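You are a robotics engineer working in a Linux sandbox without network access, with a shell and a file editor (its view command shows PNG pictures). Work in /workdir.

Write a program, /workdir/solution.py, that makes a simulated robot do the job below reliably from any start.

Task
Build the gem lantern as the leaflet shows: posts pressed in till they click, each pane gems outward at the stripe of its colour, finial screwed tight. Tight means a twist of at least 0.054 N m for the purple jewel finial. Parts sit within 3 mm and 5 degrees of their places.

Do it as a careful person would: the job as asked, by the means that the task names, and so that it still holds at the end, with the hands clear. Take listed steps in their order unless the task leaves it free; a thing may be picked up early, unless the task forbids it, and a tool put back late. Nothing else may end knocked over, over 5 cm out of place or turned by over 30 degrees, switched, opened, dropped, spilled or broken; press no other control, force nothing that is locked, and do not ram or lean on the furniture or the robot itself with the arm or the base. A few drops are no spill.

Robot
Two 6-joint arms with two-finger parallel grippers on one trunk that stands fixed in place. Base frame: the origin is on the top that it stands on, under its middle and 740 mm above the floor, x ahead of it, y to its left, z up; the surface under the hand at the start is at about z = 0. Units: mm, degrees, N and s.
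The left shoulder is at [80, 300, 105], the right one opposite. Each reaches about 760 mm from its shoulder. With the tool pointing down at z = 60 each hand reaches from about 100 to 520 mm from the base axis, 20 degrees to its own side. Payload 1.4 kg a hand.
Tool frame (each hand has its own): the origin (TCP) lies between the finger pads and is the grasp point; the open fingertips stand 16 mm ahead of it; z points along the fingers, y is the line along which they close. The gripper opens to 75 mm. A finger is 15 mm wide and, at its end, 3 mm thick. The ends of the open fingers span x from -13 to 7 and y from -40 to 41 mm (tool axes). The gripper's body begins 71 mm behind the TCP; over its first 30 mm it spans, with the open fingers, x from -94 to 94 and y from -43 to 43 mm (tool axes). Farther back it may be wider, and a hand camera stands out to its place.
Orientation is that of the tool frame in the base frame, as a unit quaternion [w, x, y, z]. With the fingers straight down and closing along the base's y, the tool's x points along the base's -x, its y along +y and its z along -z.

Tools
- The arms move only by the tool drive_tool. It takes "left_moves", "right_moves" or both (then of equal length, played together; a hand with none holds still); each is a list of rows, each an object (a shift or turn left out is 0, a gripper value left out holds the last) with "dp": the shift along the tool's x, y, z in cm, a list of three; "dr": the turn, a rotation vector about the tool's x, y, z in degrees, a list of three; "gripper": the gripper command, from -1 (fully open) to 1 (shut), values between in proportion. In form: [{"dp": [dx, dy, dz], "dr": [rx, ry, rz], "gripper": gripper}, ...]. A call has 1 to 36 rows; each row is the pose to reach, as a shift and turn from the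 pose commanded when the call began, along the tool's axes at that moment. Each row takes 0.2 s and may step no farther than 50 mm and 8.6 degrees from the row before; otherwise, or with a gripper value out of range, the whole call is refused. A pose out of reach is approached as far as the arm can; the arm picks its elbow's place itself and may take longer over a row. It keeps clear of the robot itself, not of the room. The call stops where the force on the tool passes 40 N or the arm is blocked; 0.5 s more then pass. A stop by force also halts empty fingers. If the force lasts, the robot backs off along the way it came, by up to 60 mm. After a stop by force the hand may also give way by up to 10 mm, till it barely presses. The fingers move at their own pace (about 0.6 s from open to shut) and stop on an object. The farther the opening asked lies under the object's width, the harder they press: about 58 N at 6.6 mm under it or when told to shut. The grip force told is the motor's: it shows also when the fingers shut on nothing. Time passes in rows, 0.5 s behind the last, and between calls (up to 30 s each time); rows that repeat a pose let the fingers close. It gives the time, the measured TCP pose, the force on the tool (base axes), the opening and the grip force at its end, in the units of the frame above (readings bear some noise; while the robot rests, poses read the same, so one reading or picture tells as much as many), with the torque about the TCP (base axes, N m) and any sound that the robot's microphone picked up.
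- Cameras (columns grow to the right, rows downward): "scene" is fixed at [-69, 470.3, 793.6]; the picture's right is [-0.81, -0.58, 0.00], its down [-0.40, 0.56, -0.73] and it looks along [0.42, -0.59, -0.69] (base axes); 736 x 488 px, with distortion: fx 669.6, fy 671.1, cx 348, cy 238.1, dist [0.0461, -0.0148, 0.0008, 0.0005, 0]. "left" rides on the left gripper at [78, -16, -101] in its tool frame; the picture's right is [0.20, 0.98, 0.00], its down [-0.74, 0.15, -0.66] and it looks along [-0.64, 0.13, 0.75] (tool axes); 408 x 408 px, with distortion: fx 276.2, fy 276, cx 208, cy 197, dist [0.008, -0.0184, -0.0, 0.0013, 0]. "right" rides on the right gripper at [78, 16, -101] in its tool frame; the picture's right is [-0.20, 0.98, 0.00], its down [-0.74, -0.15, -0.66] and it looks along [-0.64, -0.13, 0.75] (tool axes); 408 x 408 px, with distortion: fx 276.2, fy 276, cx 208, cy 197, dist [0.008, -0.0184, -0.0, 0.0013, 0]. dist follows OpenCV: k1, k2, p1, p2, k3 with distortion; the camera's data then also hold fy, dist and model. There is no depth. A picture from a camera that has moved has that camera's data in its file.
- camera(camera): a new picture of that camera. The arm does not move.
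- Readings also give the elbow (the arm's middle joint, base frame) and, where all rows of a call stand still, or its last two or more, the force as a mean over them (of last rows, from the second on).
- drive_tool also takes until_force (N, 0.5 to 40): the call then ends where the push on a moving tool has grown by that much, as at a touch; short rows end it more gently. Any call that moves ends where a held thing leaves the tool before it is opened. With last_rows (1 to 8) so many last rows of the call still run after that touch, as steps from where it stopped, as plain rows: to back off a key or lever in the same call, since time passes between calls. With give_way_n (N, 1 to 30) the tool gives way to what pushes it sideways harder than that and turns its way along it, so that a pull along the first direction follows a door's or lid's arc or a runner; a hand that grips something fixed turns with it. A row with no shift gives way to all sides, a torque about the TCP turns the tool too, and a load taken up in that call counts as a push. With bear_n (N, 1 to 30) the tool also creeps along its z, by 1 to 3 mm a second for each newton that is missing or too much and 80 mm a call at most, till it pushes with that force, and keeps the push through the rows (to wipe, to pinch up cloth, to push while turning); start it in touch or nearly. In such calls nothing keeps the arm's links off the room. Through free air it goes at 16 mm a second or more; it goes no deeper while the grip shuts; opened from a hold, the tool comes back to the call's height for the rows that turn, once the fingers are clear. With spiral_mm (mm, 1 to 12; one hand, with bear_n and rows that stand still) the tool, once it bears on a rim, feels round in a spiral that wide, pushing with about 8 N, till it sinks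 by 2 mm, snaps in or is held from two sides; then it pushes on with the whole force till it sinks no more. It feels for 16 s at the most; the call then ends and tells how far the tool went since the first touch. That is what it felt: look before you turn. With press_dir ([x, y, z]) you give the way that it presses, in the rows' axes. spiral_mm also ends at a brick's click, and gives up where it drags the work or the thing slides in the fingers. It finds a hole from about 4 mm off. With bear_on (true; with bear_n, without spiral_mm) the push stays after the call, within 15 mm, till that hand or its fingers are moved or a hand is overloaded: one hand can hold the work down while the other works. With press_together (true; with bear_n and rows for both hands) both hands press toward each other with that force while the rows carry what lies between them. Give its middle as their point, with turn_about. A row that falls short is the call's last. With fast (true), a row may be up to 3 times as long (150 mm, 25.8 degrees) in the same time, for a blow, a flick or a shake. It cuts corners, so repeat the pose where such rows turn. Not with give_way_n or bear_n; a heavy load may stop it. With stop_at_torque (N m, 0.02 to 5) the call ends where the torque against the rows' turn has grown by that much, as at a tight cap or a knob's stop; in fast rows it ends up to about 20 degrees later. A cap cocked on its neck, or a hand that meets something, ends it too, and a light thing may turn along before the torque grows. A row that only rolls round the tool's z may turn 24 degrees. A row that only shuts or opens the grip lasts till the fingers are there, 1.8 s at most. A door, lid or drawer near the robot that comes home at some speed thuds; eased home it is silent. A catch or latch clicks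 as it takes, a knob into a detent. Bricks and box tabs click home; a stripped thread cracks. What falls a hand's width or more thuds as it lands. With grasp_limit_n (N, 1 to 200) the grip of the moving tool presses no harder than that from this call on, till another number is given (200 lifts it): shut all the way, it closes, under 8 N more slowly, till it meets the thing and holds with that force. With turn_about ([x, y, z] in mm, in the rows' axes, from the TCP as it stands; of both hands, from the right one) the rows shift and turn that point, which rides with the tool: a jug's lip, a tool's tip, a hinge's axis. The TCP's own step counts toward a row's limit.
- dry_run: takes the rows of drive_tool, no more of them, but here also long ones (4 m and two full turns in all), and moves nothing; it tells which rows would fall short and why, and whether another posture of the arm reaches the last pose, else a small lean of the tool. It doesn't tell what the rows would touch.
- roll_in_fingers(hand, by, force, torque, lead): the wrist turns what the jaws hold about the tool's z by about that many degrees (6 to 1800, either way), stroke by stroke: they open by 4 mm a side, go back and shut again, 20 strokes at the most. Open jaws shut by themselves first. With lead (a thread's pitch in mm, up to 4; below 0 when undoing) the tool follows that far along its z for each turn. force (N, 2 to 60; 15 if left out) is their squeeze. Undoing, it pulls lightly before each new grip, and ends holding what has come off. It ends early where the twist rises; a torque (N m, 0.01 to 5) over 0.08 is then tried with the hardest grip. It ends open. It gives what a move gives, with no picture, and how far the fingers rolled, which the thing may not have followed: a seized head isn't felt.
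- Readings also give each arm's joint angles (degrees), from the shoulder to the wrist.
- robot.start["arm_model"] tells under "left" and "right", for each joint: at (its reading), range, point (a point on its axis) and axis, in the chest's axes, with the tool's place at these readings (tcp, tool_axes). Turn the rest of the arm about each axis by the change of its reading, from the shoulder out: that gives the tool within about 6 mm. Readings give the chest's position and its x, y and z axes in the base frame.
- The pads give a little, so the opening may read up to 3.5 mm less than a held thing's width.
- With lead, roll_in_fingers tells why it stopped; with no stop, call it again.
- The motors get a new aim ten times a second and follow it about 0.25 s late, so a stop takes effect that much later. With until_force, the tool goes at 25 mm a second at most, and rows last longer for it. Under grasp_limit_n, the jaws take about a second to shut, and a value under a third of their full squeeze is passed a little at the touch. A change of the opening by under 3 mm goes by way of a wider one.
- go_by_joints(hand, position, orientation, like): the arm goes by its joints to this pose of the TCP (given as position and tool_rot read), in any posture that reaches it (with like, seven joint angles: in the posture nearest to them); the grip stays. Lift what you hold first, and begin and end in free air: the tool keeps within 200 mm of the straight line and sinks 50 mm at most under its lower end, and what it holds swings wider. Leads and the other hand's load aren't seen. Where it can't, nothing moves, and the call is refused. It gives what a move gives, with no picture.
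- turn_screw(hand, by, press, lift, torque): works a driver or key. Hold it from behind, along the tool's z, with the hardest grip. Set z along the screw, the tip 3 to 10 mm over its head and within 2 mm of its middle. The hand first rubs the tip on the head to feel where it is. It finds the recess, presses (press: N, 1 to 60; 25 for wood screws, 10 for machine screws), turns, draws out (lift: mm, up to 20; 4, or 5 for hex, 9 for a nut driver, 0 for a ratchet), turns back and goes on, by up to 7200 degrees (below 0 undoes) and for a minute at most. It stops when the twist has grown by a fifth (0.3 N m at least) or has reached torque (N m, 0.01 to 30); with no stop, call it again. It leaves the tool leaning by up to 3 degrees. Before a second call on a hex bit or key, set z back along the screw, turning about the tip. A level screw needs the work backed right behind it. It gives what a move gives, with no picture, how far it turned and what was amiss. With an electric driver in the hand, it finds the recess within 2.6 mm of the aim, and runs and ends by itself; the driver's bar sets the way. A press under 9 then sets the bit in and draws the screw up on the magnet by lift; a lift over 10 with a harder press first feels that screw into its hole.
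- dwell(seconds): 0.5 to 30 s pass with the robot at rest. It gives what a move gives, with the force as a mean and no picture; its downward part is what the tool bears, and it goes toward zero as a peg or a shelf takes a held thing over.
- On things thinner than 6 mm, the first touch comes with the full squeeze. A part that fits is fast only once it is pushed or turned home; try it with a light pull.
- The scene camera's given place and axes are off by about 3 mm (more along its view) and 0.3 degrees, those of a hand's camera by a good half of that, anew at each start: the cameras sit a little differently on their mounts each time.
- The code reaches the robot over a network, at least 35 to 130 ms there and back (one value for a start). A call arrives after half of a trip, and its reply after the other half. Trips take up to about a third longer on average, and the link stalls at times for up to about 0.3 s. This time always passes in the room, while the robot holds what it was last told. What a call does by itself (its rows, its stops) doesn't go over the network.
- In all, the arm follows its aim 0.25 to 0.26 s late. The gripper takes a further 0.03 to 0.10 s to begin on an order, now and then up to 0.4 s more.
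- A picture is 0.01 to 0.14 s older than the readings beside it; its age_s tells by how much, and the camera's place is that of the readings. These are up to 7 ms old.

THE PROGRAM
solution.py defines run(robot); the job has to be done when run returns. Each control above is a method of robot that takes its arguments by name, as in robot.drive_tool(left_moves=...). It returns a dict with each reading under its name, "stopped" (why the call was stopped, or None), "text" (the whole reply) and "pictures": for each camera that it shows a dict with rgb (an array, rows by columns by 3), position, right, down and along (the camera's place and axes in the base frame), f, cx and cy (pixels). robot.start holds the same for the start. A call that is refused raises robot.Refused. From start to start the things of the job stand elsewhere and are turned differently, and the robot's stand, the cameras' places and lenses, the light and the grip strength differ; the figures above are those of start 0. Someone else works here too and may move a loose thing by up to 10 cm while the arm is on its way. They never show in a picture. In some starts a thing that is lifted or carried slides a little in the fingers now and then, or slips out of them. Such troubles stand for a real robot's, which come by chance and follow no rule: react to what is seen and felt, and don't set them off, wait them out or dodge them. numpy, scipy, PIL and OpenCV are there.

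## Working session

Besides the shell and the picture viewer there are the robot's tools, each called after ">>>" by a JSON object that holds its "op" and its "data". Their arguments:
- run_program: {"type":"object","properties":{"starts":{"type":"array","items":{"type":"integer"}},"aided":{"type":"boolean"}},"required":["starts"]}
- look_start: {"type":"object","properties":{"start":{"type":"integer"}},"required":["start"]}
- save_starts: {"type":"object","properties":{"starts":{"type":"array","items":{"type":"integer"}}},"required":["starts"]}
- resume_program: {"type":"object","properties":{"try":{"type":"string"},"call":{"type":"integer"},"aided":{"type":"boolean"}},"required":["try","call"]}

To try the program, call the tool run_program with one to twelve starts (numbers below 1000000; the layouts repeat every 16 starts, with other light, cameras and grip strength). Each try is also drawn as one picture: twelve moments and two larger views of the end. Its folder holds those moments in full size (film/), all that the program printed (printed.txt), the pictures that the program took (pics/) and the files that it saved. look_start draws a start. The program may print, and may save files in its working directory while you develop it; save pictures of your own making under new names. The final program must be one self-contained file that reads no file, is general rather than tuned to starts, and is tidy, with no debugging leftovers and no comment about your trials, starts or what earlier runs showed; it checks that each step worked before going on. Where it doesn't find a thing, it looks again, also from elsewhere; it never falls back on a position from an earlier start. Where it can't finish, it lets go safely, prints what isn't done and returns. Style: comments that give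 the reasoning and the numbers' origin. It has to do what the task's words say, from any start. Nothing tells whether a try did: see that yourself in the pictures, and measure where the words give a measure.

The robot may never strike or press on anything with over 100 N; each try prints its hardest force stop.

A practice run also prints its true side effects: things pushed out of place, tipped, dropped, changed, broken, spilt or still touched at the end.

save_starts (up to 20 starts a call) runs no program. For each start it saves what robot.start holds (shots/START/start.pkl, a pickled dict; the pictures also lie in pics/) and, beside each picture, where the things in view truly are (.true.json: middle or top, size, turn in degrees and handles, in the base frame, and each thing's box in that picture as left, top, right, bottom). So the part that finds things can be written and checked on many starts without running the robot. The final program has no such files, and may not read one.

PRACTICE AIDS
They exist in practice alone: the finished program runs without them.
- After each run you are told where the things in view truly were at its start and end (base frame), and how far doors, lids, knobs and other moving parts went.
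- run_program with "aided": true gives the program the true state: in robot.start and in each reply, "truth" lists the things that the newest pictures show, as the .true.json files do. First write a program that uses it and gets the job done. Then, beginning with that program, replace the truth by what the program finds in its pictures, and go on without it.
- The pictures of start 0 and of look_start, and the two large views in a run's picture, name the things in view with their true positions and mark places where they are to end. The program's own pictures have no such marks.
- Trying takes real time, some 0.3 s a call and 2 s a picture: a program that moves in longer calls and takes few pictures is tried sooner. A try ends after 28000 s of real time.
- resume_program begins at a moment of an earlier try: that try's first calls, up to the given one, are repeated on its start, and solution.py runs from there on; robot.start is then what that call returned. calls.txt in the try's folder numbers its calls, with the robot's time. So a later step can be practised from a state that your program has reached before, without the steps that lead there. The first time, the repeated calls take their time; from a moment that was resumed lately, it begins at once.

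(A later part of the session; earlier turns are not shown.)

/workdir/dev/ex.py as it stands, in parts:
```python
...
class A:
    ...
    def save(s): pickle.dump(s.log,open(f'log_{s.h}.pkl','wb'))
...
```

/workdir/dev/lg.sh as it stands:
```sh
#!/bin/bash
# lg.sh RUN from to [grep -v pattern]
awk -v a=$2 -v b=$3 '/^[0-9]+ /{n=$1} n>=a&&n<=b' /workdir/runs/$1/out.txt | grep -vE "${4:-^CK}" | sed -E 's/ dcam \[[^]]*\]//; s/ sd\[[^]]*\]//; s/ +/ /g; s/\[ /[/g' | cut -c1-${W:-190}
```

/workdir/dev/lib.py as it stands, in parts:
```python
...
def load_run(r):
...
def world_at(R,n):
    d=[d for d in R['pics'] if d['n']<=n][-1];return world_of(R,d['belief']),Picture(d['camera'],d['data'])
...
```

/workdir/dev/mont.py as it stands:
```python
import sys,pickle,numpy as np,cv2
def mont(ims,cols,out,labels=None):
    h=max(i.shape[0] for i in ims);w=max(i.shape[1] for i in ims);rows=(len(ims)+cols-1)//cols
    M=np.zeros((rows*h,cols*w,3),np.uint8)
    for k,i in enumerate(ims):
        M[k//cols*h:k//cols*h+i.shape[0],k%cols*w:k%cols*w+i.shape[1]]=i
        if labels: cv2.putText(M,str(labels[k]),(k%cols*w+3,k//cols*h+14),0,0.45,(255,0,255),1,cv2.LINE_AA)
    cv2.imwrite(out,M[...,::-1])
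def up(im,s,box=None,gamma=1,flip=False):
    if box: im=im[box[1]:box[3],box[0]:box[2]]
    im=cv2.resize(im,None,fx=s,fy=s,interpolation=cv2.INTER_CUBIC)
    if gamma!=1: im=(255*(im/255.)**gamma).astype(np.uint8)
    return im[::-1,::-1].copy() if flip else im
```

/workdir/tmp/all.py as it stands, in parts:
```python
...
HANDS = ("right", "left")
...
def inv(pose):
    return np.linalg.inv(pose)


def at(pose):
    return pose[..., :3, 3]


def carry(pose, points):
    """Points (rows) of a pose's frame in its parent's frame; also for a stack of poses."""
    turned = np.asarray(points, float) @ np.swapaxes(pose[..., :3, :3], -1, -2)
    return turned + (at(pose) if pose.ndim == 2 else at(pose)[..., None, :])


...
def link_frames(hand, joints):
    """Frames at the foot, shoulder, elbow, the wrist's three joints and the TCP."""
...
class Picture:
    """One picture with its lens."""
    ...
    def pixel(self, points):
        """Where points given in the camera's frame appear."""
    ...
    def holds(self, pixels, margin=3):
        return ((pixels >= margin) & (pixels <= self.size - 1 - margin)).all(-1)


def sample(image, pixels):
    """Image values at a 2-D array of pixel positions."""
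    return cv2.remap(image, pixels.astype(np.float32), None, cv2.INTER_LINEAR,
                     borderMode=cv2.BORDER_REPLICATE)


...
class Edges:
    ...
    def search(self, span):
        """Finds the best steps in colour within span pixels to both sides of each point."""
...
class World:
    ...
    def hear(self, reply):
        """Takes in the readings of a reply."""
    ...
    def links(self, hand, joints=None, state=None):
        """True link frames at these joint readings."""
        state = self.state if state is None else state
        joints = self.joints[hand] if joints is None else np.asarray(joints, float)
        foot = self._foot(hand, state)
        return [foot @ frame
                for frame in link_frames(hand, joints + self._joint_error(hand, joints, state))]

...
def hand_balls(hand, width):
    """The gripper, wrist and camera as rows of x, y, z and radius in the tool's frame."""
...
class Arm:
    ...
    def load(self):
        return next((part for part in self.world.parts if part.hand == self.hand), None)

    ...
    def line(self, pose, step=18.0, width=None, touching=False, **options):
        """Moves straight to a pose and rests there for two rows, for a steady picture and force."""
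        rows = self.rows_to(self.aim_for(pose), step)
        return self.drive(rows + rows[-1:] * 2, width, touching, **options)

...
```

View /workdir/tmp/a.png

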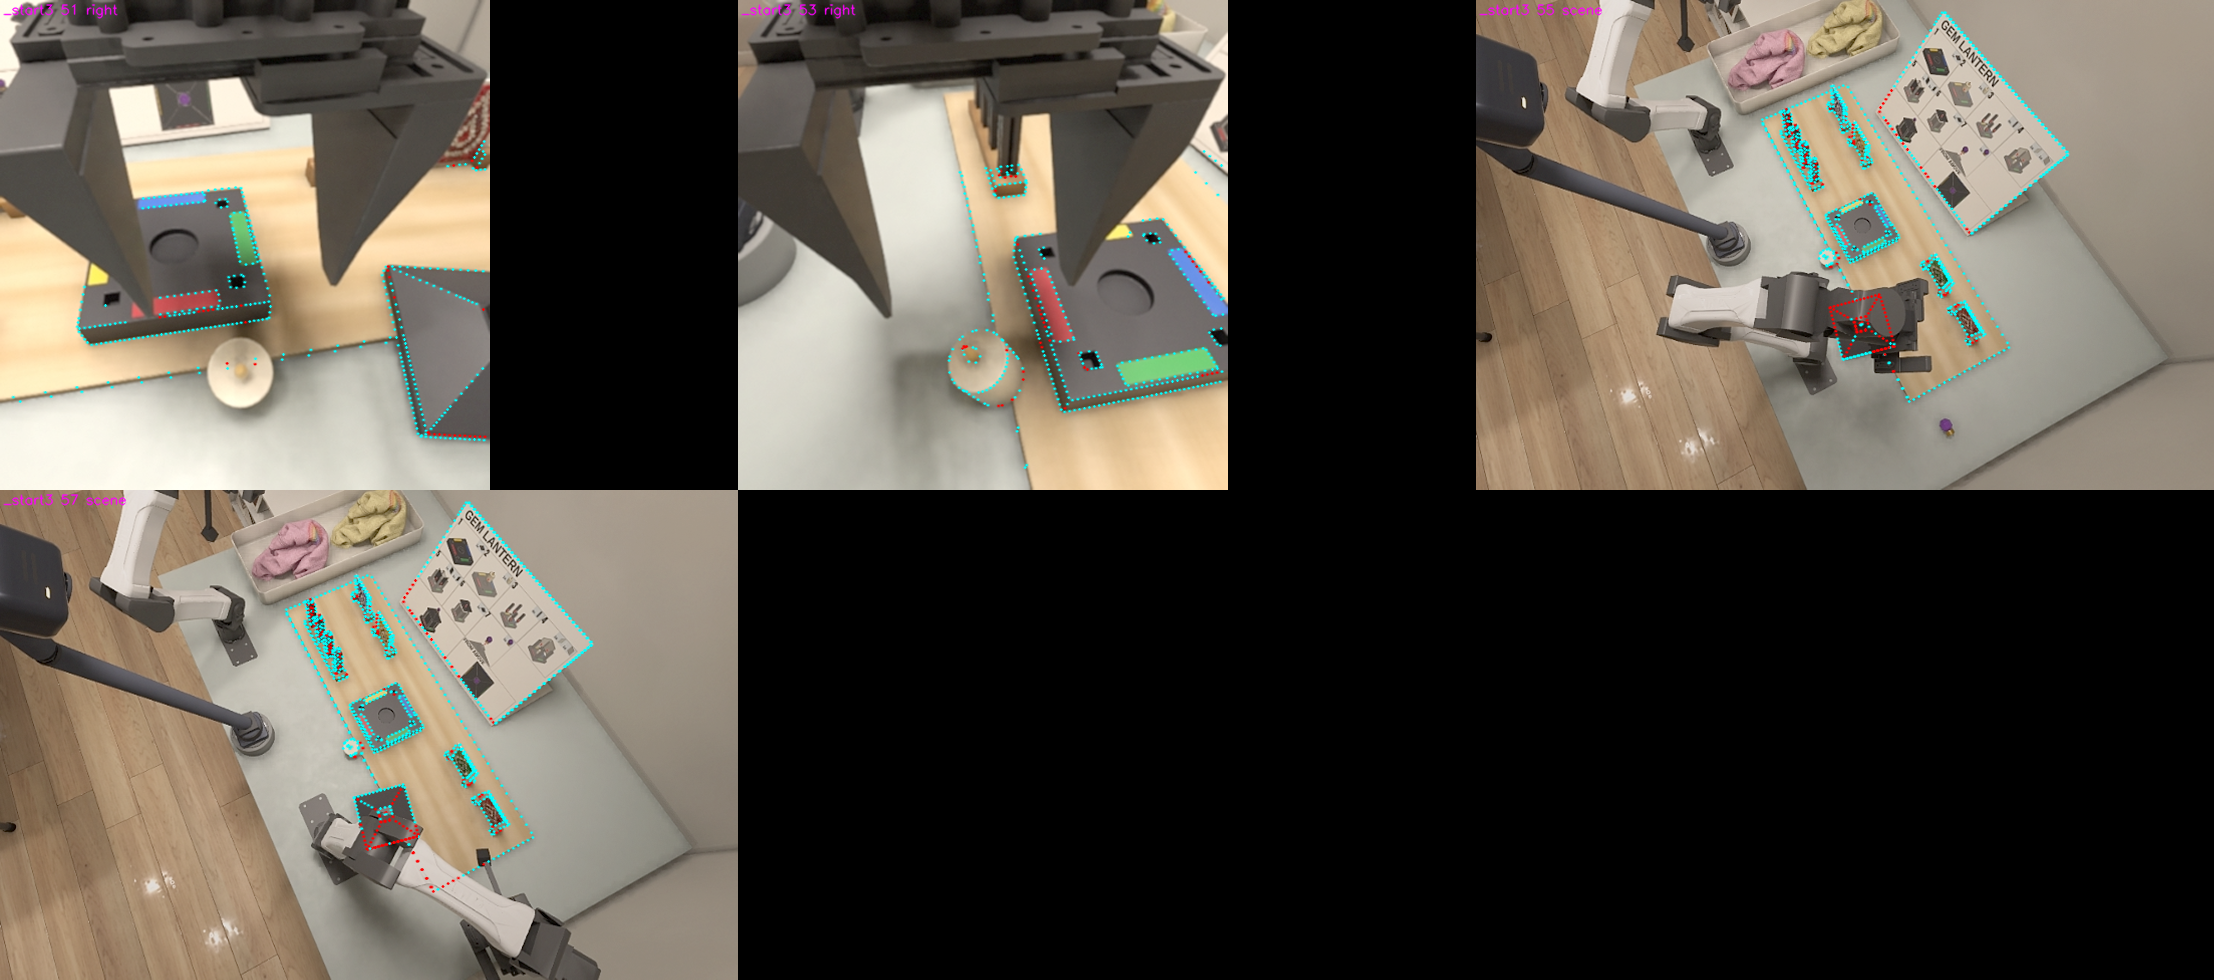

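```bash
cd /workdir; grep -E "STOP" runs/018_start3/out.txt | cut -c100-700; ls runs/018_start3/film; python - <<'E'
import json
for s in range(16):
    d=json.load(open(f'/workdir/shots/{s}/pics/000_scene.json'));print(s,d['position'],d['along'])
E
cd dev; python - <<'E'
from lib import *
from PIL import Image
f=sorted(glob.glob('/workdir/runs/018_start3/film/*.png'))
print([(g.split('/')[-1],Image.open(g).size) for g in f])
R=load_run('018_start3')
for n,_,kw,r in R['log']:
    if r['stopped']: print(n,r['right_joint angles'],r['right_elbow'])
E
```

```text
 F [0.  0.1 0.2] tz -0.02 w 75.0 g0 STOP stopped in row 15 (right hand): the force on the tool passed its limit at 40 N (the readings are from after the stop); the commanded pose is now the measured one the right forearm leant on something, up to 13 N stops so far: 1, the hardest at 40 N stopped in row 15 (right hand): the force on the tool passed its limit at 40 N (the readings are from after the stop); the commanded pose is now the measured one
 F [-1.1  3.1  0. ] tz 0.00 w 75.0 g0 STOP stopped in row 16 (right hand): the arm was blocked (forearm on something outside); the commanded pose is now the measured one the right forearm leant on something, up to 31 N stops so far: 2, the hardest at 40 N stopped in row 16 (right hand): the arm was blocked (forearm on something outside); the commanded pose is now the measured one
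 F [-0.2  1.9  1.8] tz 0.00 w 75.0 g0 STOP stopped in row 16 (right hand): the arm was blocked (forearm on something outside); the commanded pose is now the measured one the right forearm leant on something, up to 43 N hardest press of base, trunk or arm so far: 43 N stops so far: 3, the hardest at 40 N stopped in row 16 (right hand): the arm was blocked (forearm on something outside); the commanded pose is now the measured one
00_0s.png
01_10s.png
02_25s.png
03_46s.png
04_57s.png
05_72s.png
06_82s.png
07_96s.png
08_116s.png
09_143s.png
10_151s.png
11_168s.png
0 [-69.0, 470.3, 793.6] [0.4221, -0.5913, -0.6872]
1 [-20.0, -25.3, 1429.0] [0.2293, -0.0647, -0.9712]
2 [28.0, -57.3, 1071.5] [0.2555, -0.0409, -0.9659]
3 [52.8, -418.8, 1060.2] [0.1517, 0.3014, -0.9413]
4 [-155.1, 694.3, 1215.0] [0.3545, -0.3928, -0.8486]
5 [119.7, -238.5, 1022.8] [0.1311, 0.3269, -0.9359]
6 [-178.9, -320.6, 904.6] [0.4741, 0.4086, -0.78]
7 [0.0, 19.9, 1138.6] [0.2095, -0.2207, -0.9526]
8 [-145.1, -170.2, 1407.7] [0.3258, 0.0133, -0.9453]
9 [-149.1, 419.4, 796.8] [0.4553, -0.5807, -0.6749]
10 [-97.4, -143.7, 1468.9] [0.2628, -0.0254, -0.9645]
11 [-157.5, -481.2, 1418.2] [0.2784, 0.1811, -0.9432]
12 [-30.7, -89.0, 1028.3] [0.3231, 0.2122, -0.9223]
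13 [-94.0, -5.6, 628.1] [0.4922, -0.0418, -0.8695]
14 [-41.5, -152.3, 1432.0] [0.1701, 0.0287, -0.985]
15 [-20.4, -175.4, 1450.9] [0.2365, 0.01, -0.9716]
[('00_0s.png', (640, 400)), ('01_10s.png', (640, 400)), ('02_25s.png', (640, 400)), ('03_46s.png', (640, 400)), ('04_57s.png', (640, 400)), ('05_72s.png', (640, 400)), ('06_82s.png', (640, 400)), ('07_96s.png', (640, 400)), ('08_116s.png', (640, 400)), ('09_143s.png', (640, 400)), ('10_151s.png', (640, 400)), ('11_168s.png', (640, 400))]
56 [-56.2, 18.0, 0.0, 79.7, 77.7, 90.4, 38.7] [113.1, -387.7, 355.1]
60 [-56.1, 18.8, 0.0, 78.3, 80.3, 90.5, 39.5] [120.5, -387.8, 353.8]
64 [-56.2, 18.9, 0.0, 77.7, 80.6, 90.6, 39.7] [119.8, -388.0, 355.9]
```

View /workdir/runs/018_start3/film.png

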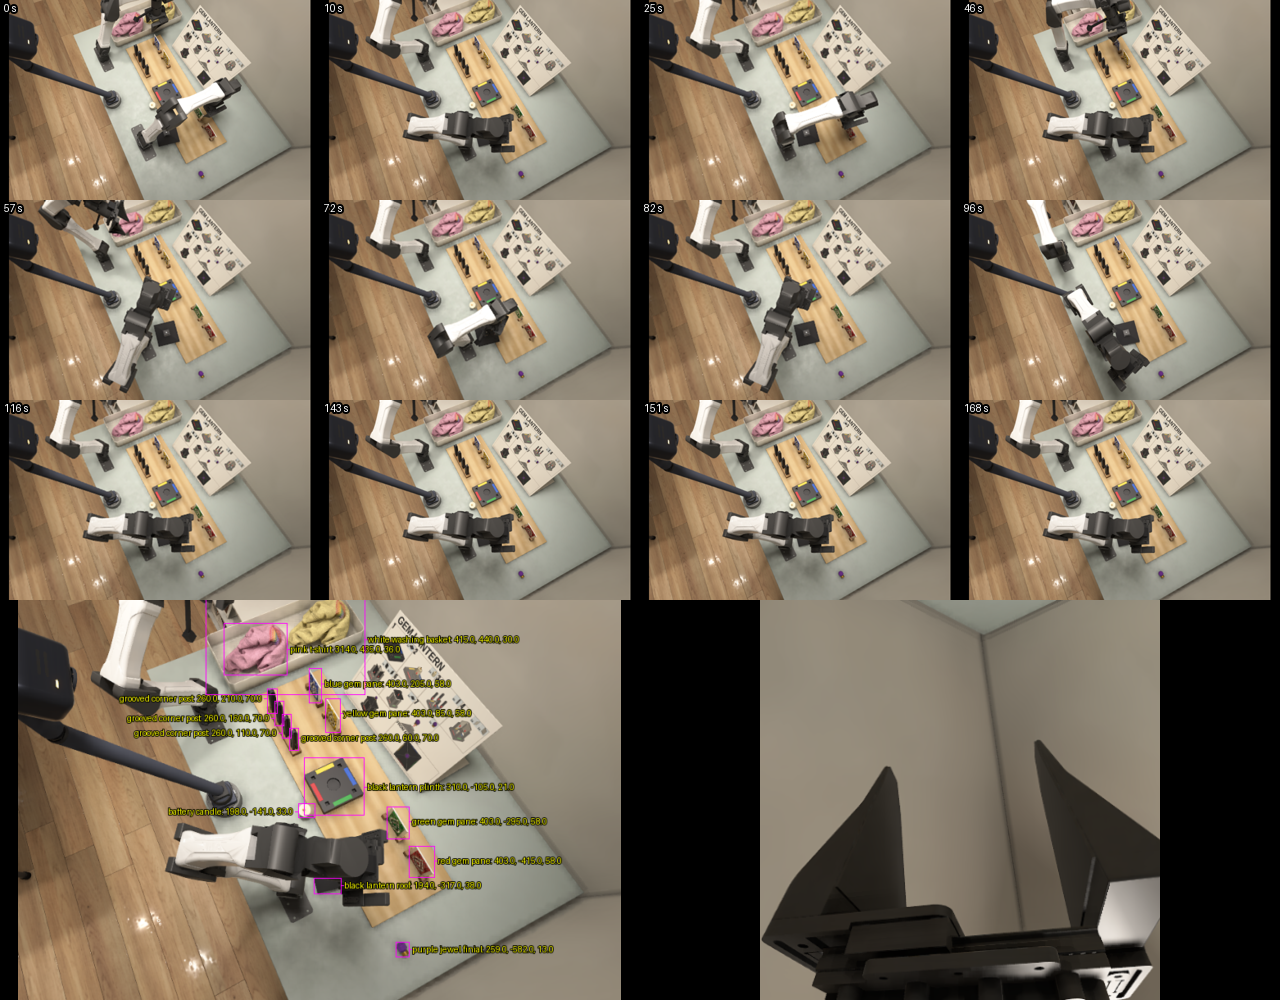

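```bash
cd /workdir/dev; cat > t19.py <<'E'
from lib import *
ims=[];lab=[]
for s in range(16):
    st=pickle.load(open(f'/workdir/shots/{s}/start.pkl','rb'));p=Picture('scene',st['pictures']['scene'])
    xs=np.arange(1000,-200,-4.);ys=np.arange(1000,-1100,-4.)
    pts=np.stack(np.broadcast_arrays(xs[:,None],ys[None,:],0.),-1);px=p.pixel(carry(inv(p.told),pts));im=(sample(p.rgb,px)*p.holds(px)[...,None]).astype(np.uint8).copy()
    for y in range(-1000,1001,100):
        j=int((1000-y)/4);cv2.line(im,(j,0),(j,300),(255,0,0) if y%500==0 else (0,160,255),1) if abs(y)>=500 else None
    for x in (700,800,900): cv2.line(im,(0,int((1000-x)/4)),(525,int((1000-x)/4)),(0,160,255),1)
    ims.append(im);lab.append(str(s))
mont(ims,4,'/workdir/tmp/a.png',lab)
print([at(f).round() for f in link_frames('right',[-56.2,18.5,78.5,79,90.4,39])])
E
python t19.py
```

```text
[array([  60., -300.,  105.]), array([  71., -317.,  105.]), array([ 118., -386.,  355.]), array([ 257., -594.,  385.]), array([ 260., -599.,  311.]), array([ 260., -599.,  311.]), array([ 269., -565.,  143.])]
```

View /workdir/tmp/a.png

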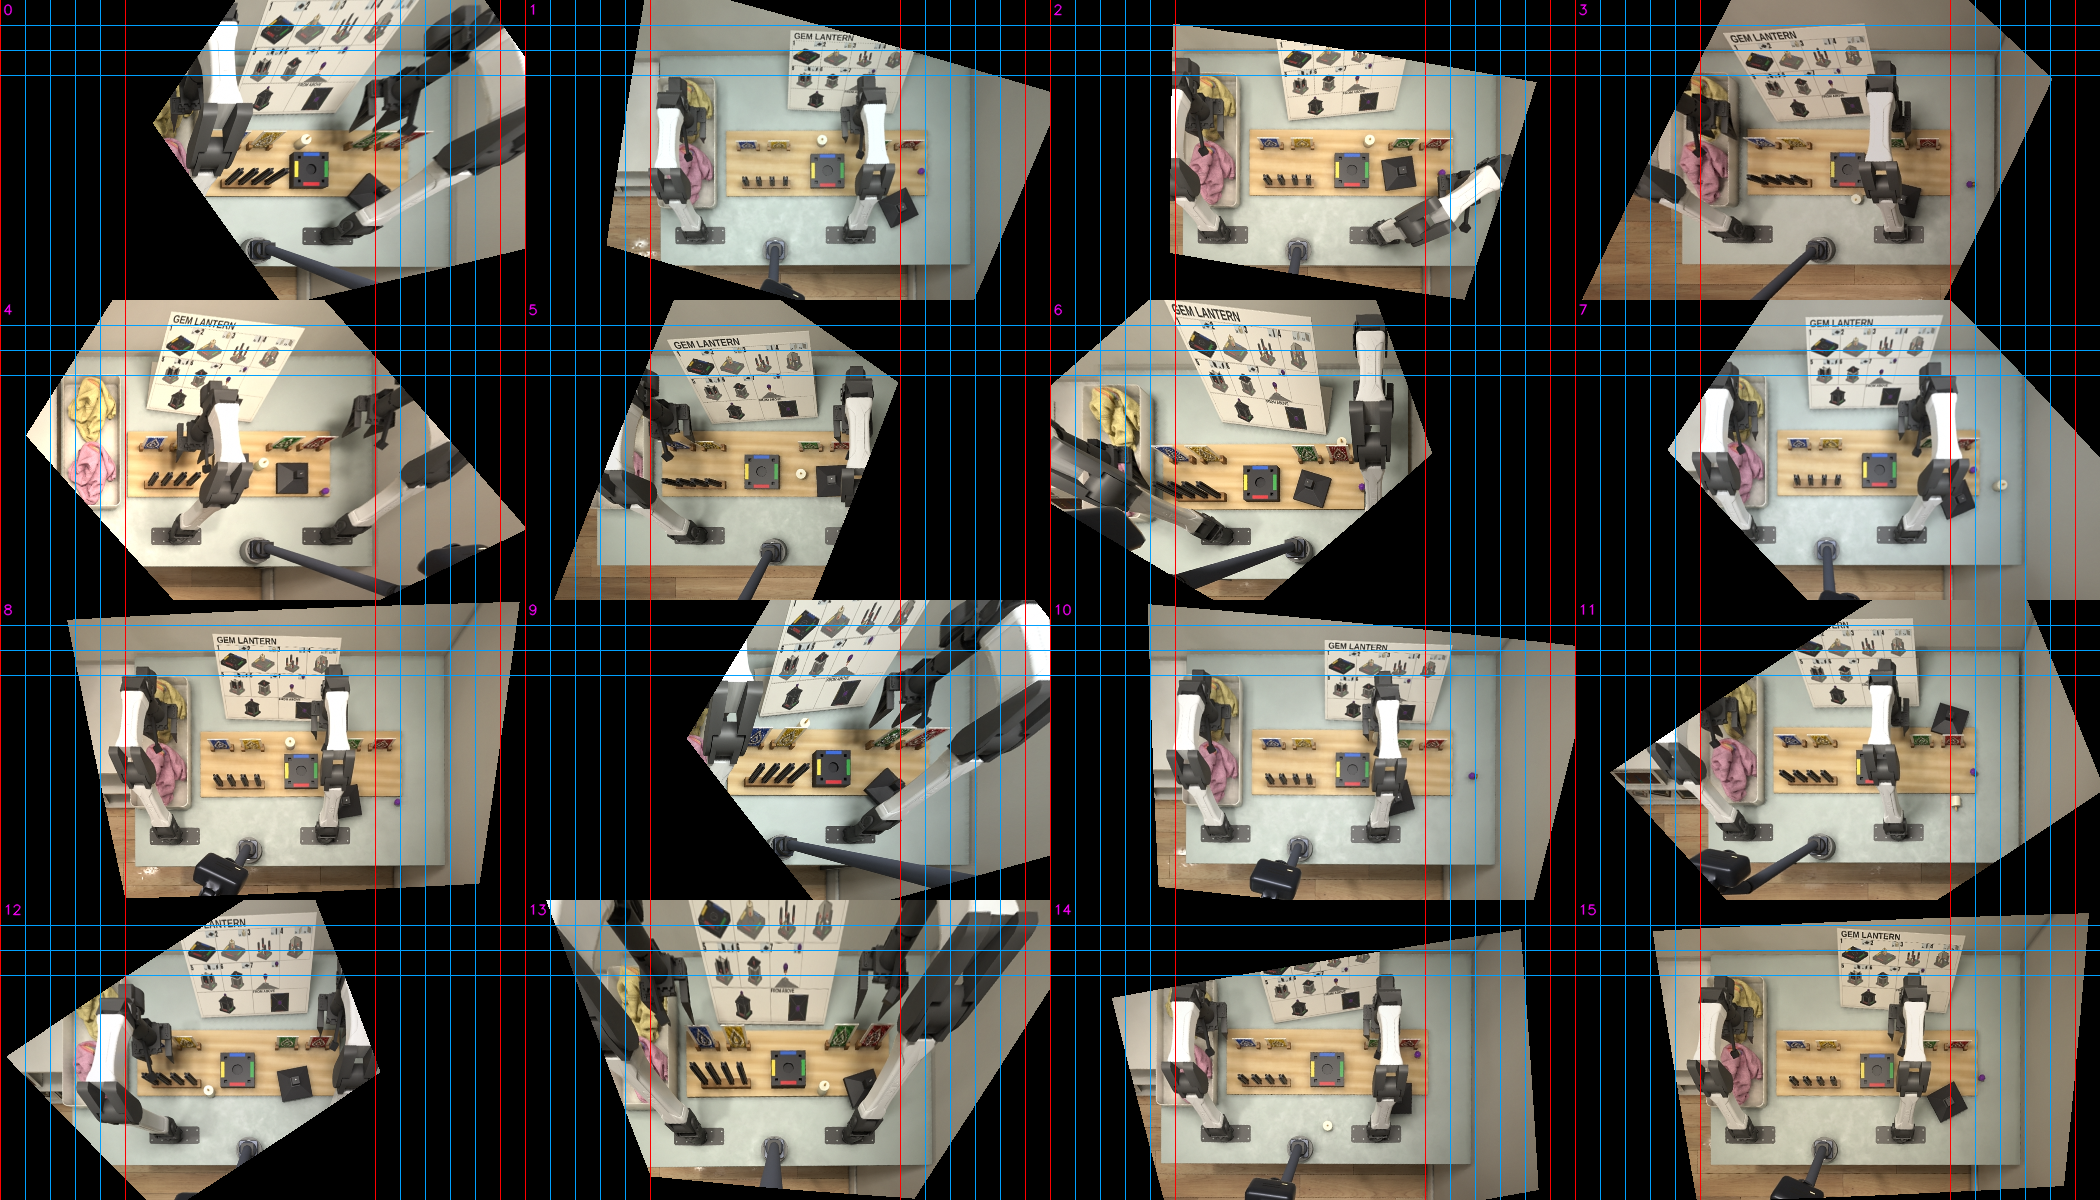

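```bash
cd /workdir/dev; cat > t20.py <<'E'
from lib import *
R=load_run('018_start3');w,p=world_at(R,57)
for n,_,kw,r in R['log']:
    if r['stopped']:
        w.hear(r);F=w.links('right');print(at(F[3]),at(F[4]),carry(F[3],[-42,0,74]),carry(F[-1],hand_balls('right',75)[:,:3])[:,1].min())
ims=[]
for run,n in (('018_start3',55),('018_start11',24),('018_start0',24)):
    R=load_run(run);d=[d for d in R['pics'] if d['n']>=n and d['camera']=='scene'][0];p=Picture('scene',d['data'])
    xs=np.arange(600,-450,-2.);ys=np.arange(-350,-800,-2.)
    pts=np.stack(np.broadcast_arrays(xs[:,None],ys[None,:],0.),-1);px=p.pixel(carry(inv(d['cam']),pts));im=(sample(p.rgb,px)*p.holds(px)[...,None]).astype(np.uint8).copy()
    for y in (-560,-580,-600):
        im[::8,int((-350-y)/2)]=(255,0,0)
    for x in (460,480,500): im[int((600-x)/2),::8]=(255,0,0)
    ims.append(im)
R=load_run('018_start5')
d=[d for d in R['pics'] if d['camera']=='scene' and 'hover' in d['who']][1];w,p=world_at(R,d['n']);im=up(p.rgb,1.2,None,.7).copy()
for h in HANDS:
    F=w.links(h)
    for c,r in ((carry(F[3],[-42,0,74]),42),(at(F[3]),45),(at(F[2]),50)):
        l=carry(inv(d['cam']),c);cv2.circle(im,tuple((p.pixel(l)*1.2).astype(int).tolist()),int(r*p.focal[0]/l[2]*1.2),(0,255,255),1)
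mont(ims,3,'/workdir/tmp/b.png',['']*3)
from PIL import Image
a=np.array(Image.open('/workdir/tmp/b.png'));H=max(len(a),len(im));Image.fromarray(np.hstack([np.pad(x,((0,H-len(x)),(0,0),(0,0))) for x in (a,im)])).save('/workdir/tmp/a.png')
E
python t20.py
```

```text
[ -59.51 -488.82  380.59] [ -55.07 -493.71  306.89] [ -31.82 -528.49  310.6 ] -554.0307730326051
[ -56.87 -491.42  381.53] [ -53.92 -494.09  307.64] [ -30.51 -528.89  309.83] -552.3221490232335
[ -56.83 -491.49  383.88] [ -53.77 -494.31  310.  ] [ -30.37 -529.11  312.29] -553.2508994286461
```

View /workdir/tmp/a.png

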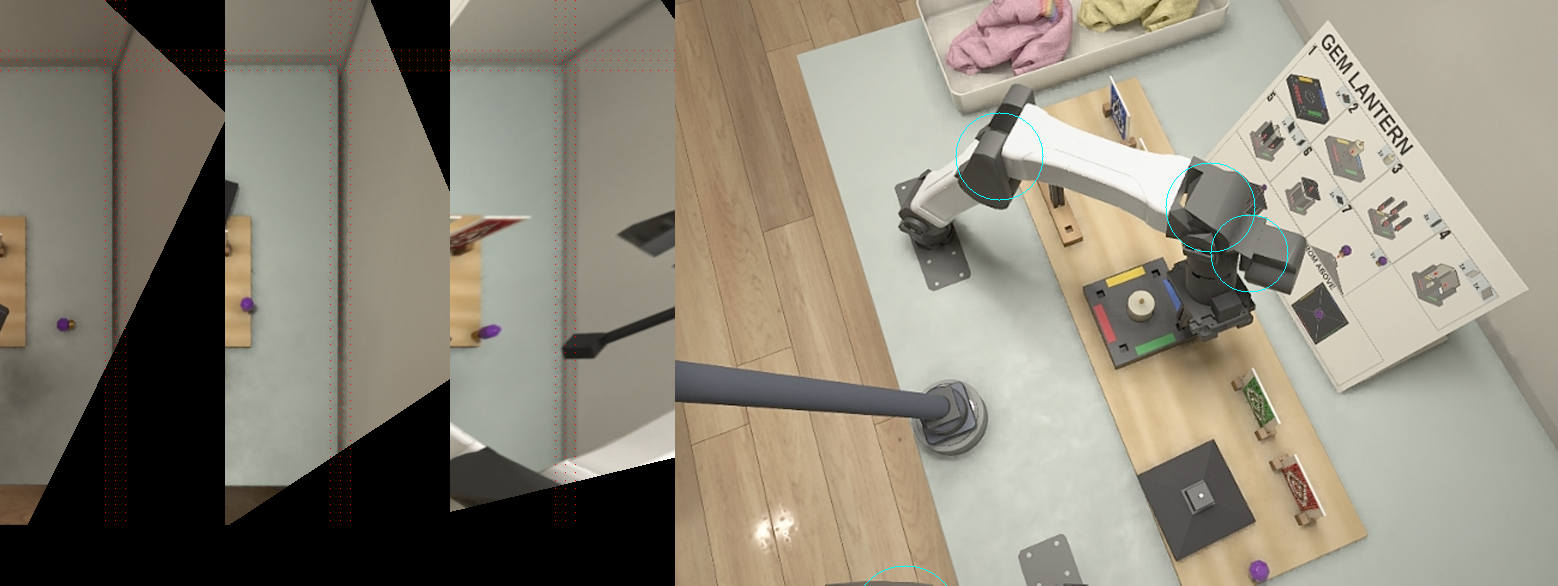

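```bash
cd /workdir; grep -E "^(PLAN|SEATED|EXAM|!)|TRUE (black lantern plinth|lantern project)|STOP" runs/018_start0/out.txt | cut -c1-200 | sed -E 's/ +/ /g'; grep -n -B12 "TRUE black lantern plinth" runs/018_start0/out.txt | head -40| cut -c1-200 | sed -E 's/ +/ /g'
```

```text
EXAMINED roof True [ -90.9 -242.8 8.7] r[-0.5 -0.3 48.8] [ -91.5 -242.5 10. ] r[ 0.7 -0.1 49.5]
EXAMINED candle True [107.9 32. 8.1] r[-0.3 -0.4 -3.2] [105.6 31.1 9.5] r[ 0.7 0.4 -4.7]
EXAMINED finial True [ -74.5 -388.6 9. ] r[ 1.4 -0.1 20.6] [ -75.6 -388.2 11.7] r[ 2. -0.8 11.7]
PLAN candle [('right', 0.6, 5)]
SEATED candle True [-0.3 -0.2 1.6] r[0.3 0.3 0.1]
PLAN post 1 [('right', 0.6, 10)]
SEATED post 1 True [0.4 0.5 0.1] r[-0. 0.1 -0.3]
PLAN post 2 [('right', 0.6, 10)]
SEATED post 2 True [ 0.3 -0.2 0.3] r[-0. -0.1 0.3]
PLAN post 3 [('right', 0.6, 15)]
SEATED post 3 True [0.2 0.3 0.3] r[-0.1 0.2 -0.1]
PLAN post 4 [('right', 0.7, 20)]
SEATED post 4 True [-0.3 -0.6 1.5] r[-0.1 -0.5 1. ]
PLAN yellow pane [('right', 1.2, 20)]
PLAN blue pane [('right', 2.3, 30), ('right', 2.8, 0)]
PLAN blue pane [('right', 2.3, 30), ('right', 2.8, 0)]
PLAN blue pane [('right', 2.7, 0)]
SEATED blue pane True [ 0.8 -0.1 0.2] r[0.1 0.1 0.1]
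PLAN yellow pane [('right', 1.2, 20)]
SEATED yellow pane True [ 1.2 -0.3 1.3] r[ 0. -0.1 0.1]
PLAN red pane [('right', 2.2, 0)]
PLAN green pane [('right', 1.0, 20)]
PLAN red pane [('right', 2.2, 0)]
 TRUE black lantern plinth [-32. -5. 27.] -90.0 4
 TRUE black lantern plinth [-13. -1. 40.] -89.0 2
 TRUE black lantern plinth [-13. 3. 40.] -89.0 4
 TRUE black lantern plinth [-12. -5. 21.] -87.0 0
SEATED red pane True [-0.5 -0. 0.3] r[0.8 0.1 0.9]
PLAN green pane [('right', 1.0, 20)]
! The green pane doesn't go in
PLAN green pane [('right', 1.0, 20)]
! The green pane doesn't go in
PLAN green pane [('right', 1.0, 20)]
! The green pane doesn't go in
! Gave up: the green pane doesn't go in
! Not done: green pane, roof, finial
639- TRUE red gem pane [-59. -1. 185.] -88.0 17
640-265 R seat_pane>thread_pane>bring 19 t470 [ 251.5 -189.6 198.3] F [-1.7 -0. 1.6] tz -0.06 w 3.6 g58 
641- TRUE red gem pane [-55. -1. 169.] -90.0 12
642- strain at 90.0: 1.3 slack 0.0 [-0.6 2.4 90.8]
643-266 R seat_pane>thread_pane>lower>line 6 t471 [ 253.9 -188.3 194.5] F [-1.7 -0.8 10.4] tz -0.05 w 3.6 g58 
644- TRUE red gem pane [-53. 0. 165.] -90.0 10
645- strain at 84.0: 6.2 slack 0.0 [-0.6 1.4 86.7]
646-267 R seat_pane>rise>bring 10 t474 [ 231.5 -191.5 206.8] F [ -0.9 -0.8 -10.6] tz 0.00 w 3.5 g58 
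647- TRUE battery candle [-29. -5. 60.] 96.0 4
648- TRUE blue gem pane [19. -4. 85.] 90.0 5
649- TRUE yellow gem pane [-27. 42. 87.] -180.0 4
650- TRUE red gem pane [-77. -4. 176.] -90.0 9
651: TRUE black lantern plinth [-32. -5. 27.] -90.0 4
652-268 PIC right seat_pane>watch>look
653- plinth 0.08 [ 0.2 -0.1 33. ] r[ 0. 0. -0.] sd[0. 0. 0. 0. 0. 0.] dcam [0. 0. 0.] 
654- board 0.82 dcam [-0.5 0.1 -0.2] 
655- red pane 0.53 [-66.9 -5.2 131.9] r[ -10.4 1.1 -179.7] sd[0.4 0.2 0.8 0.1 0.2 0.4] dcam [0. 0. 0.] own [-1.2 0.6 1.5 0. 0.5 0.1]
656- red pane 0.79 [-66.9 -1.1 125.8] r[ -9.5 -2.6 -179.7] sd[1.1 0.3 2.1 0.2 1.2 0.5] dcam [-0. -0. 0.] own [-1.7 0.6 6.7 0.8 4.1 0.5]
657-269 R seat_pane>thread_pane>settle>line 4 t476 [ 241. -195.6 218.7] F [ 0.8 0.5 -8.7] tz -0.02 w 3.5 g58 
658- TRUE battery candle [-12. -2. 72.] 97.0 2
659- TRUE blue gem pane [35. -1. 99.] 91.0 3
660- TRUE yellow gem pane [-12. 43. 102.] -179.0 3
661- TRUE red gem pane [-65. -7. 188.] -89.0 14
662: TRUE black lantern plinth [-13. -1. 40.] -89.0 2
663-270 R seat_pane>thread_pane>settle>line 3 t477 [ 242.7 -193.8 220.5] F [ 0.4 0.7 -7.8] tz 0.02 w 3.3 g58 
664- TRUE battery candle [-11. 2. 72.] 97.0 4
665- TRUE blue gem pane [36. 2. 98.] 91.0 4
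666- TRUE yellow gem pane [-10. 46. 103.] -179.0 4
667- TRUE red gem pane [-64. -5. 189.] -89.0 15
668: TRUE black lantern plinth [-13. 3. 40.] -89.0 4
669-271 R seat_pane>thread_pane>settle>line 3 t478 [ 261.9 -184.8 233. ] F [-0.7 -0.6 -1.8] tz -0.01 w 3.2 g58 
670- TRUE battery candle [-12. -5. 54.] 100.0 0
671- TRUE blue gem pane [34. -3. 82.] 93.0 1
672- TRUE yellow gem pane [-14. 41. 82.] -177.0 1
673- TRUE red gem pane [-41. 6. 202.] -89.0 22
674: TRUE black lantern plinth [-12. -5. 21.] -87.0 0
```

```bash
cd /workdir; cat > dev/dg.py <<'E'
import sys,re,glob
for r in sys.argv[1:]:
  for d in sorted(glob.glob('/workdir/runs/'+r)):
    n=t=0;out=[];pe=0
    for l in open(d+'/out.txt'):
        m=re.match(r'(\d+) ',l)
        if m: n=int(m[1])
        m=re.search(r' t(\d+) ',l)
        if m: t=int(m[1])
        l=re.sub(r' +',' ',l.strip()).replace('[ ','[')
        if 'PIC' in l and ('approach' in l): pe+=1
        if 'thread_pane>bring' in l or 'spiral_mm' in l: pe+=1
        if l.startswith('PLAN'): pl=l[l.index('['):].replace("'",'').replace('right','r').replace('left','l').replace(', ',' ')[1:-1]
        if l.startswith('SEATED'): out.append(f'{n} t{t} {l[7:]} {pl} tries {pe}');pe=0
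        if l.startswith('!') or 'TRUE black lantern plinth' in l or 'ON_STUD False' in l or 'Traceback' in l or 'leant' in l or 'thud' in l: out.append(f'{n} t{t} {l[-150:]}')
        if 'STOP' in l: out.append(f'{n} t{t} '+l.split()[2]+' '+l[l.index('STOP'):][:110])
    print('==',d.split('/')[-1]);print('\n'.join(out))
E
python dev/dg.py 018_start5 018_start11; dev/lg.sh 018_start11 305 318 "board|plinth"
```

```text
== 018_start5
66 t127 candle True [0.3 0.8 0.7] r[0.1 0.2 -0.1] (r 0.6 0) tries 1
89 t166 post 1 True [0.3 0.1 1. ] r[-0. -0. 0.2] (l 0.8 15) tries 1
111 t198 post 2 True [0.1 -0.2 0.9] r[0. 0. -0.4] (l 0.6 10) tries 1
135 t230 post 3 True [0.1 0.3 0.4] r[0.2 0.2 0.4] (l 0.6 10) tries 1
161 t266 post 4 True [-0.5 -0.3 1.3] r[-0.2 -0.1 -0.1] (l 0.5 10) tries 1
189 t318 blue pane True [0.5 0. -0. ] r[0.3 -0. 0.2] (l 1.3 20) tries 1
214 t364 yellow pane True [-0.3 -0.2 0.6] r[0.8 -0. 0. ] (l 1.2 15) tries 1
243 t415 green pane True [-0.1 0.1 0.3] r[0.5 0. 0.5] (r 2.7 10) tries 1
270 t461 red pane True [-0.4 0.1 0.8] r[0.2 0.3 -0.9] (r 1.2 20) tries 1
297 t499 roof True [0.1 -0.2 0.9] r[0. -0.2 0.1] (r 1.0 25) tries 1
339 t587 stroke STOP stopped in row 5 (left hand): the torque grew by the amount asked; the commanded pose is now the measured
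397 t655 stroke STOP stopped in row 6 (left hand): the torque grew by the amount asked; the commanded pose is now the measured
451 t714 stroke STOP stopped in row 18 (left hand): the torque grew by the amount asked; the commanded pose is now the measure
512 t795 stroke STOP stopped in row 3 (left hand): the torque grew by the amount asked; the commanded pose is now the measured
567 t854 stroke STOP stopped in row 17 (left hand): the torque grew by the amount asked; the commanded pose is now the measure
628 t934 stroke STOP stopped in row 4 (left hand): the torque grew by the amount asked; the commanded pose is now the measured
682 t985 stroke STOP stopped in row 3 (left hand): the torque grew by the amount asked; the commanded pose is now the measured
743 t1066 stroke STOP stopped in row 13 (left hand): the torque grew by the amount asked; the commanded pose is now the measure
797 t1122 stroke STOP stopped in row 12 (left hand): the torque grew by the amount asked; the commanded pose is now the measure
852 t1176 stroke STOP stopped in row 3 (left hand): the torque grew by the amount asked; the commanded pose is now the measured
909 t1246 stroke STOP stopped in row 15 (left hand): the torque grew by the amount asked; the commanded pose is now the measure
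935 t1275 ! The finial bears a twist of 0.16 N m
935 t1275 finial True [0. -0. 0.] r[0. 0. 179.8] (r 1.5 30) tries 1
936 t1279 ! Done: the lantern is built
== 018_start11
64 t130 candle True [-0. -0.2 1.5] r[-0.1 -0. -0.4] (r 3.0 50) tries 1
86 t161 post 1 True [0.2 0.2 0.4] r[0.1 0.1 0.2] (r 0.6 10) tries 1
108 t194 post 2 True [0.4 -0.1 0.5] r[-0. -0.1 1.2] (r 0.6 10) tries 1
133 t229 post 3 True [0.2 0. 1. ] r[-0.1 -0.1 0. ] (r 0.6 15) tries 1
158 t263 post 4 True [-0.2 -0.4 0.9] r[-0.1 -0.2 1.3] (r 0.7 20) tries 1
218 t376 blue pane True [0.5 0.1 0.1] r[-0. 0.1 0.5] (r 2.7 0) tries 4
243 t416 yellow pane True [0.8 -0.3 1.2] r[0.2 -0.1 -0.1] (r 1.2 20) tries 1
268 t460 red pane True [-0.1 0. 0.1] r[0.2 0. 0.2] (r 2.2 0) tries 1
293 t503 green pane True [-0.3 0.1 0.5] r[0.4 -0. -0.1] (r 1.0 20) tries 1
305 t522 hover>travel>follow STOP stopped in row 8 (right hand): the held thing left the tool; the commanded pose is now the measured one s
307 t525 ! Lost the roof; looking for it
339 t575 roof True [0.3 0.2 0.2] r[0.1 -0.2 -0. ] (r 0.7 20) tries 1
376 t634 stroke STOP stopped in row 12 (right hand): the torque grew by the amount asked; the commanded pose is now the measur
430 t695 stroke STOP stopped in row 18 (right hand): the torque grew by the amount asked; the commanded pose is now the measur
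494 t790 stroke STOP stopped in row 13 (right hand): the torque grew by the amount asked; the commanded pose is now the measur
549 t846 stroke STOP stopped in row 11 (right hand): the torque grew by the amount asked; the commanded pose is now the measur
603 t906 stroke STOP stopped in row 18 (right hand): the torque grew by the amount asked; the commanded pose is now the measur
661 t975 stroke STOP stopped in row 16 (right hand): the torque grew by the amount asked; the commanded pose is now the measur
715 t1035 stroke STOP stopped in row 18 (right hand): the torque grew by the amount asked; the commanded pose is now the measur
769 t1099 stroke STOP stopped in row 15 (right hand): the torque grew by the amount asked; the commanded pose is now the measur
827 t1163 stroke STOP stopped in row 3 (right hand): the torque grew by the amount asked; the commanded pose is now the measure
881 t1215 stroke STOP stopped in row 3 (right hand): the torque grew by the amount asked; the commanded pose is now the measure
936 t1268 stroke STOP stopped in row 16 (right hand): the torque grew by the amount asked; the commanded pose is now the measur
1019 t1368 ! The finial bears a twist of 0.14 N m
1019 t1368 finial True [-0. -0. 0.] r[-0. -0. 104.3] (r 1.3 25) tries 1
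1020 t1374 ! Done: the lantern is built
305 R hover>travel>follow 19 t522 [483. -380. 187.1] F [1.3 -0.1 -0.1] tz -0.06 w 0.1 g41 STOP stopped in row 8 (right hand): the held thing left the tool; the commanded pose is now the meas
 TRUE black lantern roof [193. -254. 38.] 166.0 5
306 R back_off>grip 3 t524 [482.7 -380.5 186.8] F [-0.1 -0.1 0.1] tz 0.02 w 45.7 g0 
307 R back_off>line 3 t525 [482.7 -380.5 186.8] F [-0.1 -0.1 0. ] tz -0.02 w 45.7 g0 
! Lost the roof; looking for it
308 PIC scene check_loose_parts>look
 finial 0.82 [-16.9 -389.6 10.2] r[0.6 -2.2 25.1] 
 finial 0.82 [-17.5 -389.6 10.2] r[1. -2.5 22.8] 
309 R check_loose_parts>find>confirm>close_ups>look_at>travel>follow 14 t528 [487.9 -475.5 131.9] F [-0.8 0.7 -0.3] tz 0.01 w 75.1 g0 
310 PIC right check_loose_parts>find>confirm>close_ups>look_at>look
 roof 0.26 [186.4 -299.7 7. ] r[5.3 0.2 -17.7] 
 roof 0.30 [186.4 -299.7 7. ] r[5.3 0.2 -17.7] 
311 R check_loose_parts>find>sweep>park>travel>follow 17 t533 [223.4 -391.3 322.6] F [-0.5 0.2 0.2] tz 0.01 w 75.1 g0 
312 PIC scene check_loose_parts>find>sweep
 fits roof [186.7 -259. 25. ] [(81.7, 0.93, 5), (81.2, 0.93, 5), (77.8, 0.91, 5)]
 fits roof [-155.3 -256. 25. ] [(-31.9, 0.2, 6), (-32.1, 0.13, 2), (-32.4, 0.2, 4)]
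313 R check_loose_parts>find>examine>close_ups>look_at>travel>follow 16 t537 [489.8 -432.1 132.7] F [-0.7 0.1 0.3] tz -0.02 w 75.1 g0 
314 PIC right check_loose_parts>find>examine>close_ups>look_at>look
 fits roof [191.8 -254.1 23.5] [(109.6, 0.92, 6), (106.9, 0.9, 6), (105.7, 0.92, 6)]
315 R check_loose_parts>find>examine>close_ups>look_at>travel>follow 19 t543 [473.2 -474.9 131.7] F [1.7 -0.2 0.8] tz -0.01 w 75.1 g0 
316 PIC right check_loose_parts>find>examine>close_ups>look_at>look
 roof 0.89 [189.6 -255.2 6.3] r[5.5 -0.1 -14. ] 
EXAMINED roof True [190.3 -254.3 6.5] r[4.9 0.7 -13.8] [189.6 -255.2 6.3] r[5.5 -0.1 -14. ]
CK 316
PLAN roof [('right', 0.7, 20)]
317 R pick>travel>follow 11 t546 [502.8 -461.1 98.4] F [-3. 1. -0.8] tz 0.00 w 46.1 g0 
318 PIC right pick>sight>look
 roof 0.93 [189.9 -254.4 6.2] r[5.4 -0.1 -14. ] 
```

```bash
cd /workdir/dev; cat > t21.py <<'E'
from lib import *
for run in sys.argv[1:]:
    R=load_run(run);who={}
    for l in open(R['dir']+'/out.txt'):
        a=l.split()
        if a and a[0].isdigit(): who[int(a[0])]=a
    cur=[];gap=None;P={d['n']:d for d in R['pics']};line=''
    for n,nm,kw,r in R['log']:
        a=who[n];h={'R':'right','L':'left'}.get(a[1])
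        for t in r.get('truth') or []:
            if 'finial' in t.get('name',''): gap=t['foot_top_z'][0]-179,t['yaw']
        if 'twists' in a[2]: cur.append(r[h+'_ft_torque'][2])
        elif cur: line+=' '+str((np.array(cur).reshape(-1,4).mean(1)*100).round().astype(int));cur=[]
        if a[2]=='stroke': print(line);line='%d %s tz %.2f %s'%(n,'STOP' if r['stopped'] else '',r[h+'_ft_torque'][2],gap)
        if n in P and a[3]=='sight>look' and 'finial' in P[n]['parts']: line+=' seen %.1f'%(P[n]['parts']['finial'][2,3]-P[n]['parts']['roof'][2,3]-54)
    print(line)
E
python t21.py 018_start5 018_start11 | sed -E 's/ +/ /g'; grep -B14 ON_STUD ../runs/018_start5/out.txt | grep -vE "board|plinth"| cut -c1-150
```

```text
 seen 6.4 seen 6.4
333 tz 0.07 (6.0, 99.0)
336 tz 0.00 (6.0, -21.0)
339 STOP tz 0.00 (5.0, -35.0) [ 1 -1 1] [-1 4 2 1 3 1 2 1 1] seen 5.3
394 tz 0.04 (5.0, 160.0)
397 STOP tz 0.00 (5.0, 142.0) [0 1 1] [2 1 1 0 2 1 2 1 4]
451 STOP tz -0.02 (5.0, -16.0) [ 1 0 -1] [0 2 2 2 3 3 1 2 1] seen 4.3
506 tz 0.05 (4.0, 179.0)
509 tz -0.02 (4.0, 59.0)
512 STOP tz -0.02 (4.0, 59.0) [2 1 2] [3 2 0 2 3 3 2 1 0] seen 3.5
567 STOP tz -0.02 (3.0, -96.0) [2 1 1] [1 5 1 1 2 2 0 1 3]
621 tz 0.01 (3.0, 99.0)
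624 tz 0.02 (2.0, -22.0) seen 2.4
628 STOP tz -0.03 (2.0, -30.0) [3 2 2] [2 3 2 2 2 1 1 2 4]
682 STOP tz -0.02 (2.0, -76.0) [0 0 0] [1 2 4 2 0 4 2 3 1]
736 tz 0.02 (2.0, 119.0) seen 1.9
740 tz 0.00 (2.0, -1.0)
743 STOP tz -0.03 (1.0, -74.0) [1 2 1] [1 1 1 3 2 2 3 2 1]
797 STOP tz -0.04 (1.0, 173.0) [1 3 0] [ 0 3 4 3 -1 2 3 4 4] seen 0.8
852 STOP tz 0.00 (1.0, 121.0) [0 2 3] [2 4 2 4 4 0 3 1 5]
906 tz 0.01 (0.0, -44.0)
909 STOP tz -0.09 (0.0, -80.0) [2 2 3] [18 23]
 seen 6.9 seen 6.8
376 STOP tz -0.03 (6.0, -152.0) [0 2 2] [ 2 3 -1 2 2 4 1 0 3]
430 STOP tz -0.02 (6.0, 54.0) [1 1 1] [2 1 1 2 4 3 3 5 2]
484 tz 0.03 (5.0, -110.0) seen 5.1
488 tz 0.06 (5.0, 130.0)
491 tz 0.03 (4.0, 10.0)
494 STOP tz 0.05 (4.0, -65.0) [0 1 0] [3 0 2 3 3 3 2 1 4] seen 4.1
549 STOP tz 0.00 (4.0, -178.0) [3 2 4] [1 2 1 2 4 2 0 3 2]
603 STOP tz -0.01 (3.0, 17.0) [1 1 2] [-1 2 2 -2 2 2 3 2 4]
657 tz 0.01 (3.0, -147.0) seen 3.1
661 STOP tz -0.01 (3.0, 109.0) [0 1 2] [2 2 3 3 3 4 4 2 4]
715 STOP tz -0.01 (2.0, -53.0) [ 1 1 -1] [ 0 3 3 2 2 0 -2 1 -1]
769 STOP tz -0.03 (2.0, 171.0) [1 2 2] [2 2 4 2 0 2 1 5 4] seen 1.9
824 tz 0.03 (1.0, 6.0)
827 STOP tz -0.02 (1.0, 6.0) [0 4 1] [2 2 3 2 2 4 4 2 1]
881 STOP tz -0.05 (1.0, -40.0) [0 2 2] [2 4 4 1 2 3 4 2 3] seen 1.2
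936 STOP tz 0.01 (1.0, 178.0) [1 0 3] [1 2 0 3 2 2 1 1 3]
990 tz -0.01 (1.0, 13.0)
993 tz 0.28 (0.0, -21.0) [1 2 4] [17 22]
   TRUE purple jewel finial [ -1.   2. 202.] -142.0 1
320 PIC right seat_finial>on_stud>watch>look
       roof 0.93 [  0.1  -0.  126.1] r[-0.   0.2 90.1] sd[0.2 0.2 0.2 0.1 0.1 0.1] dcam [ 1.9 -1.7  0.6] 
       finial 0.81 [ -0.9   0.2 186.5] r[  0.7   0.6 -29.7] sd[0.2 0.1 0.5 0.2 0.3 0.3] dcam [ 0. -0. -0.] own [ 0.9  0.2 -0.4 -0.1  0.9 -0.2]
       finial 0.80 [ -2.1  -0.4 186.7] r[  3.    1.7 -29.7] sd[0.3 0.1 0.6 0.3 0.6 0.5] dcam [-0.  0. -0.] own [ 0.9  0.2 -0.8 -0.3  3.4 -0.1]
321 R seat_finial>on_stud>bring 4  t538 [301.3  52.3 222.9] F [1.9 2.8 1.9] tz 0.01 w 24.8 g16  
   TRUE purple jewel finial [ -2.  -1. 202.] -142.0 1
322 PIC right seat_finial>on_stud>watch>look
       roof 0.92 [  0.   -0.1 126.1] r[-0.1  0.1 90.1] sd[0.2 0.2 0.2 0.1 0.1 0.1] dcam [ 1.8  0.9 -0.6] 
       finial 0.79 [ -1.5  -0.4 186.3] r[  0.4   0.1 -29.3] sd[0.2 0.1 0.5 0.2 0.3 0.3] dcam [-0.  0. -0.] own [ 0.9  0.3 -0.4 -0.1  1.3 -0.2]
       finial 0.80 [ -2.6  -1.  186.4] r[  2.5   1.2 -29.4] sd[0.3 0.1 0.6 0.3 0.6 0.5] dcam [-0.  0. -0.] own [ 0.8  0.2 -0.7 -0.2  3.6 -0.1]
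323 R seat_finial>on_stud>bring 3  t540 [301.2  52.4 223.2] F [ 0.1 -0.6 -1.7] tz 0.00 w 24.8 g16  
     ON_STUD True
```

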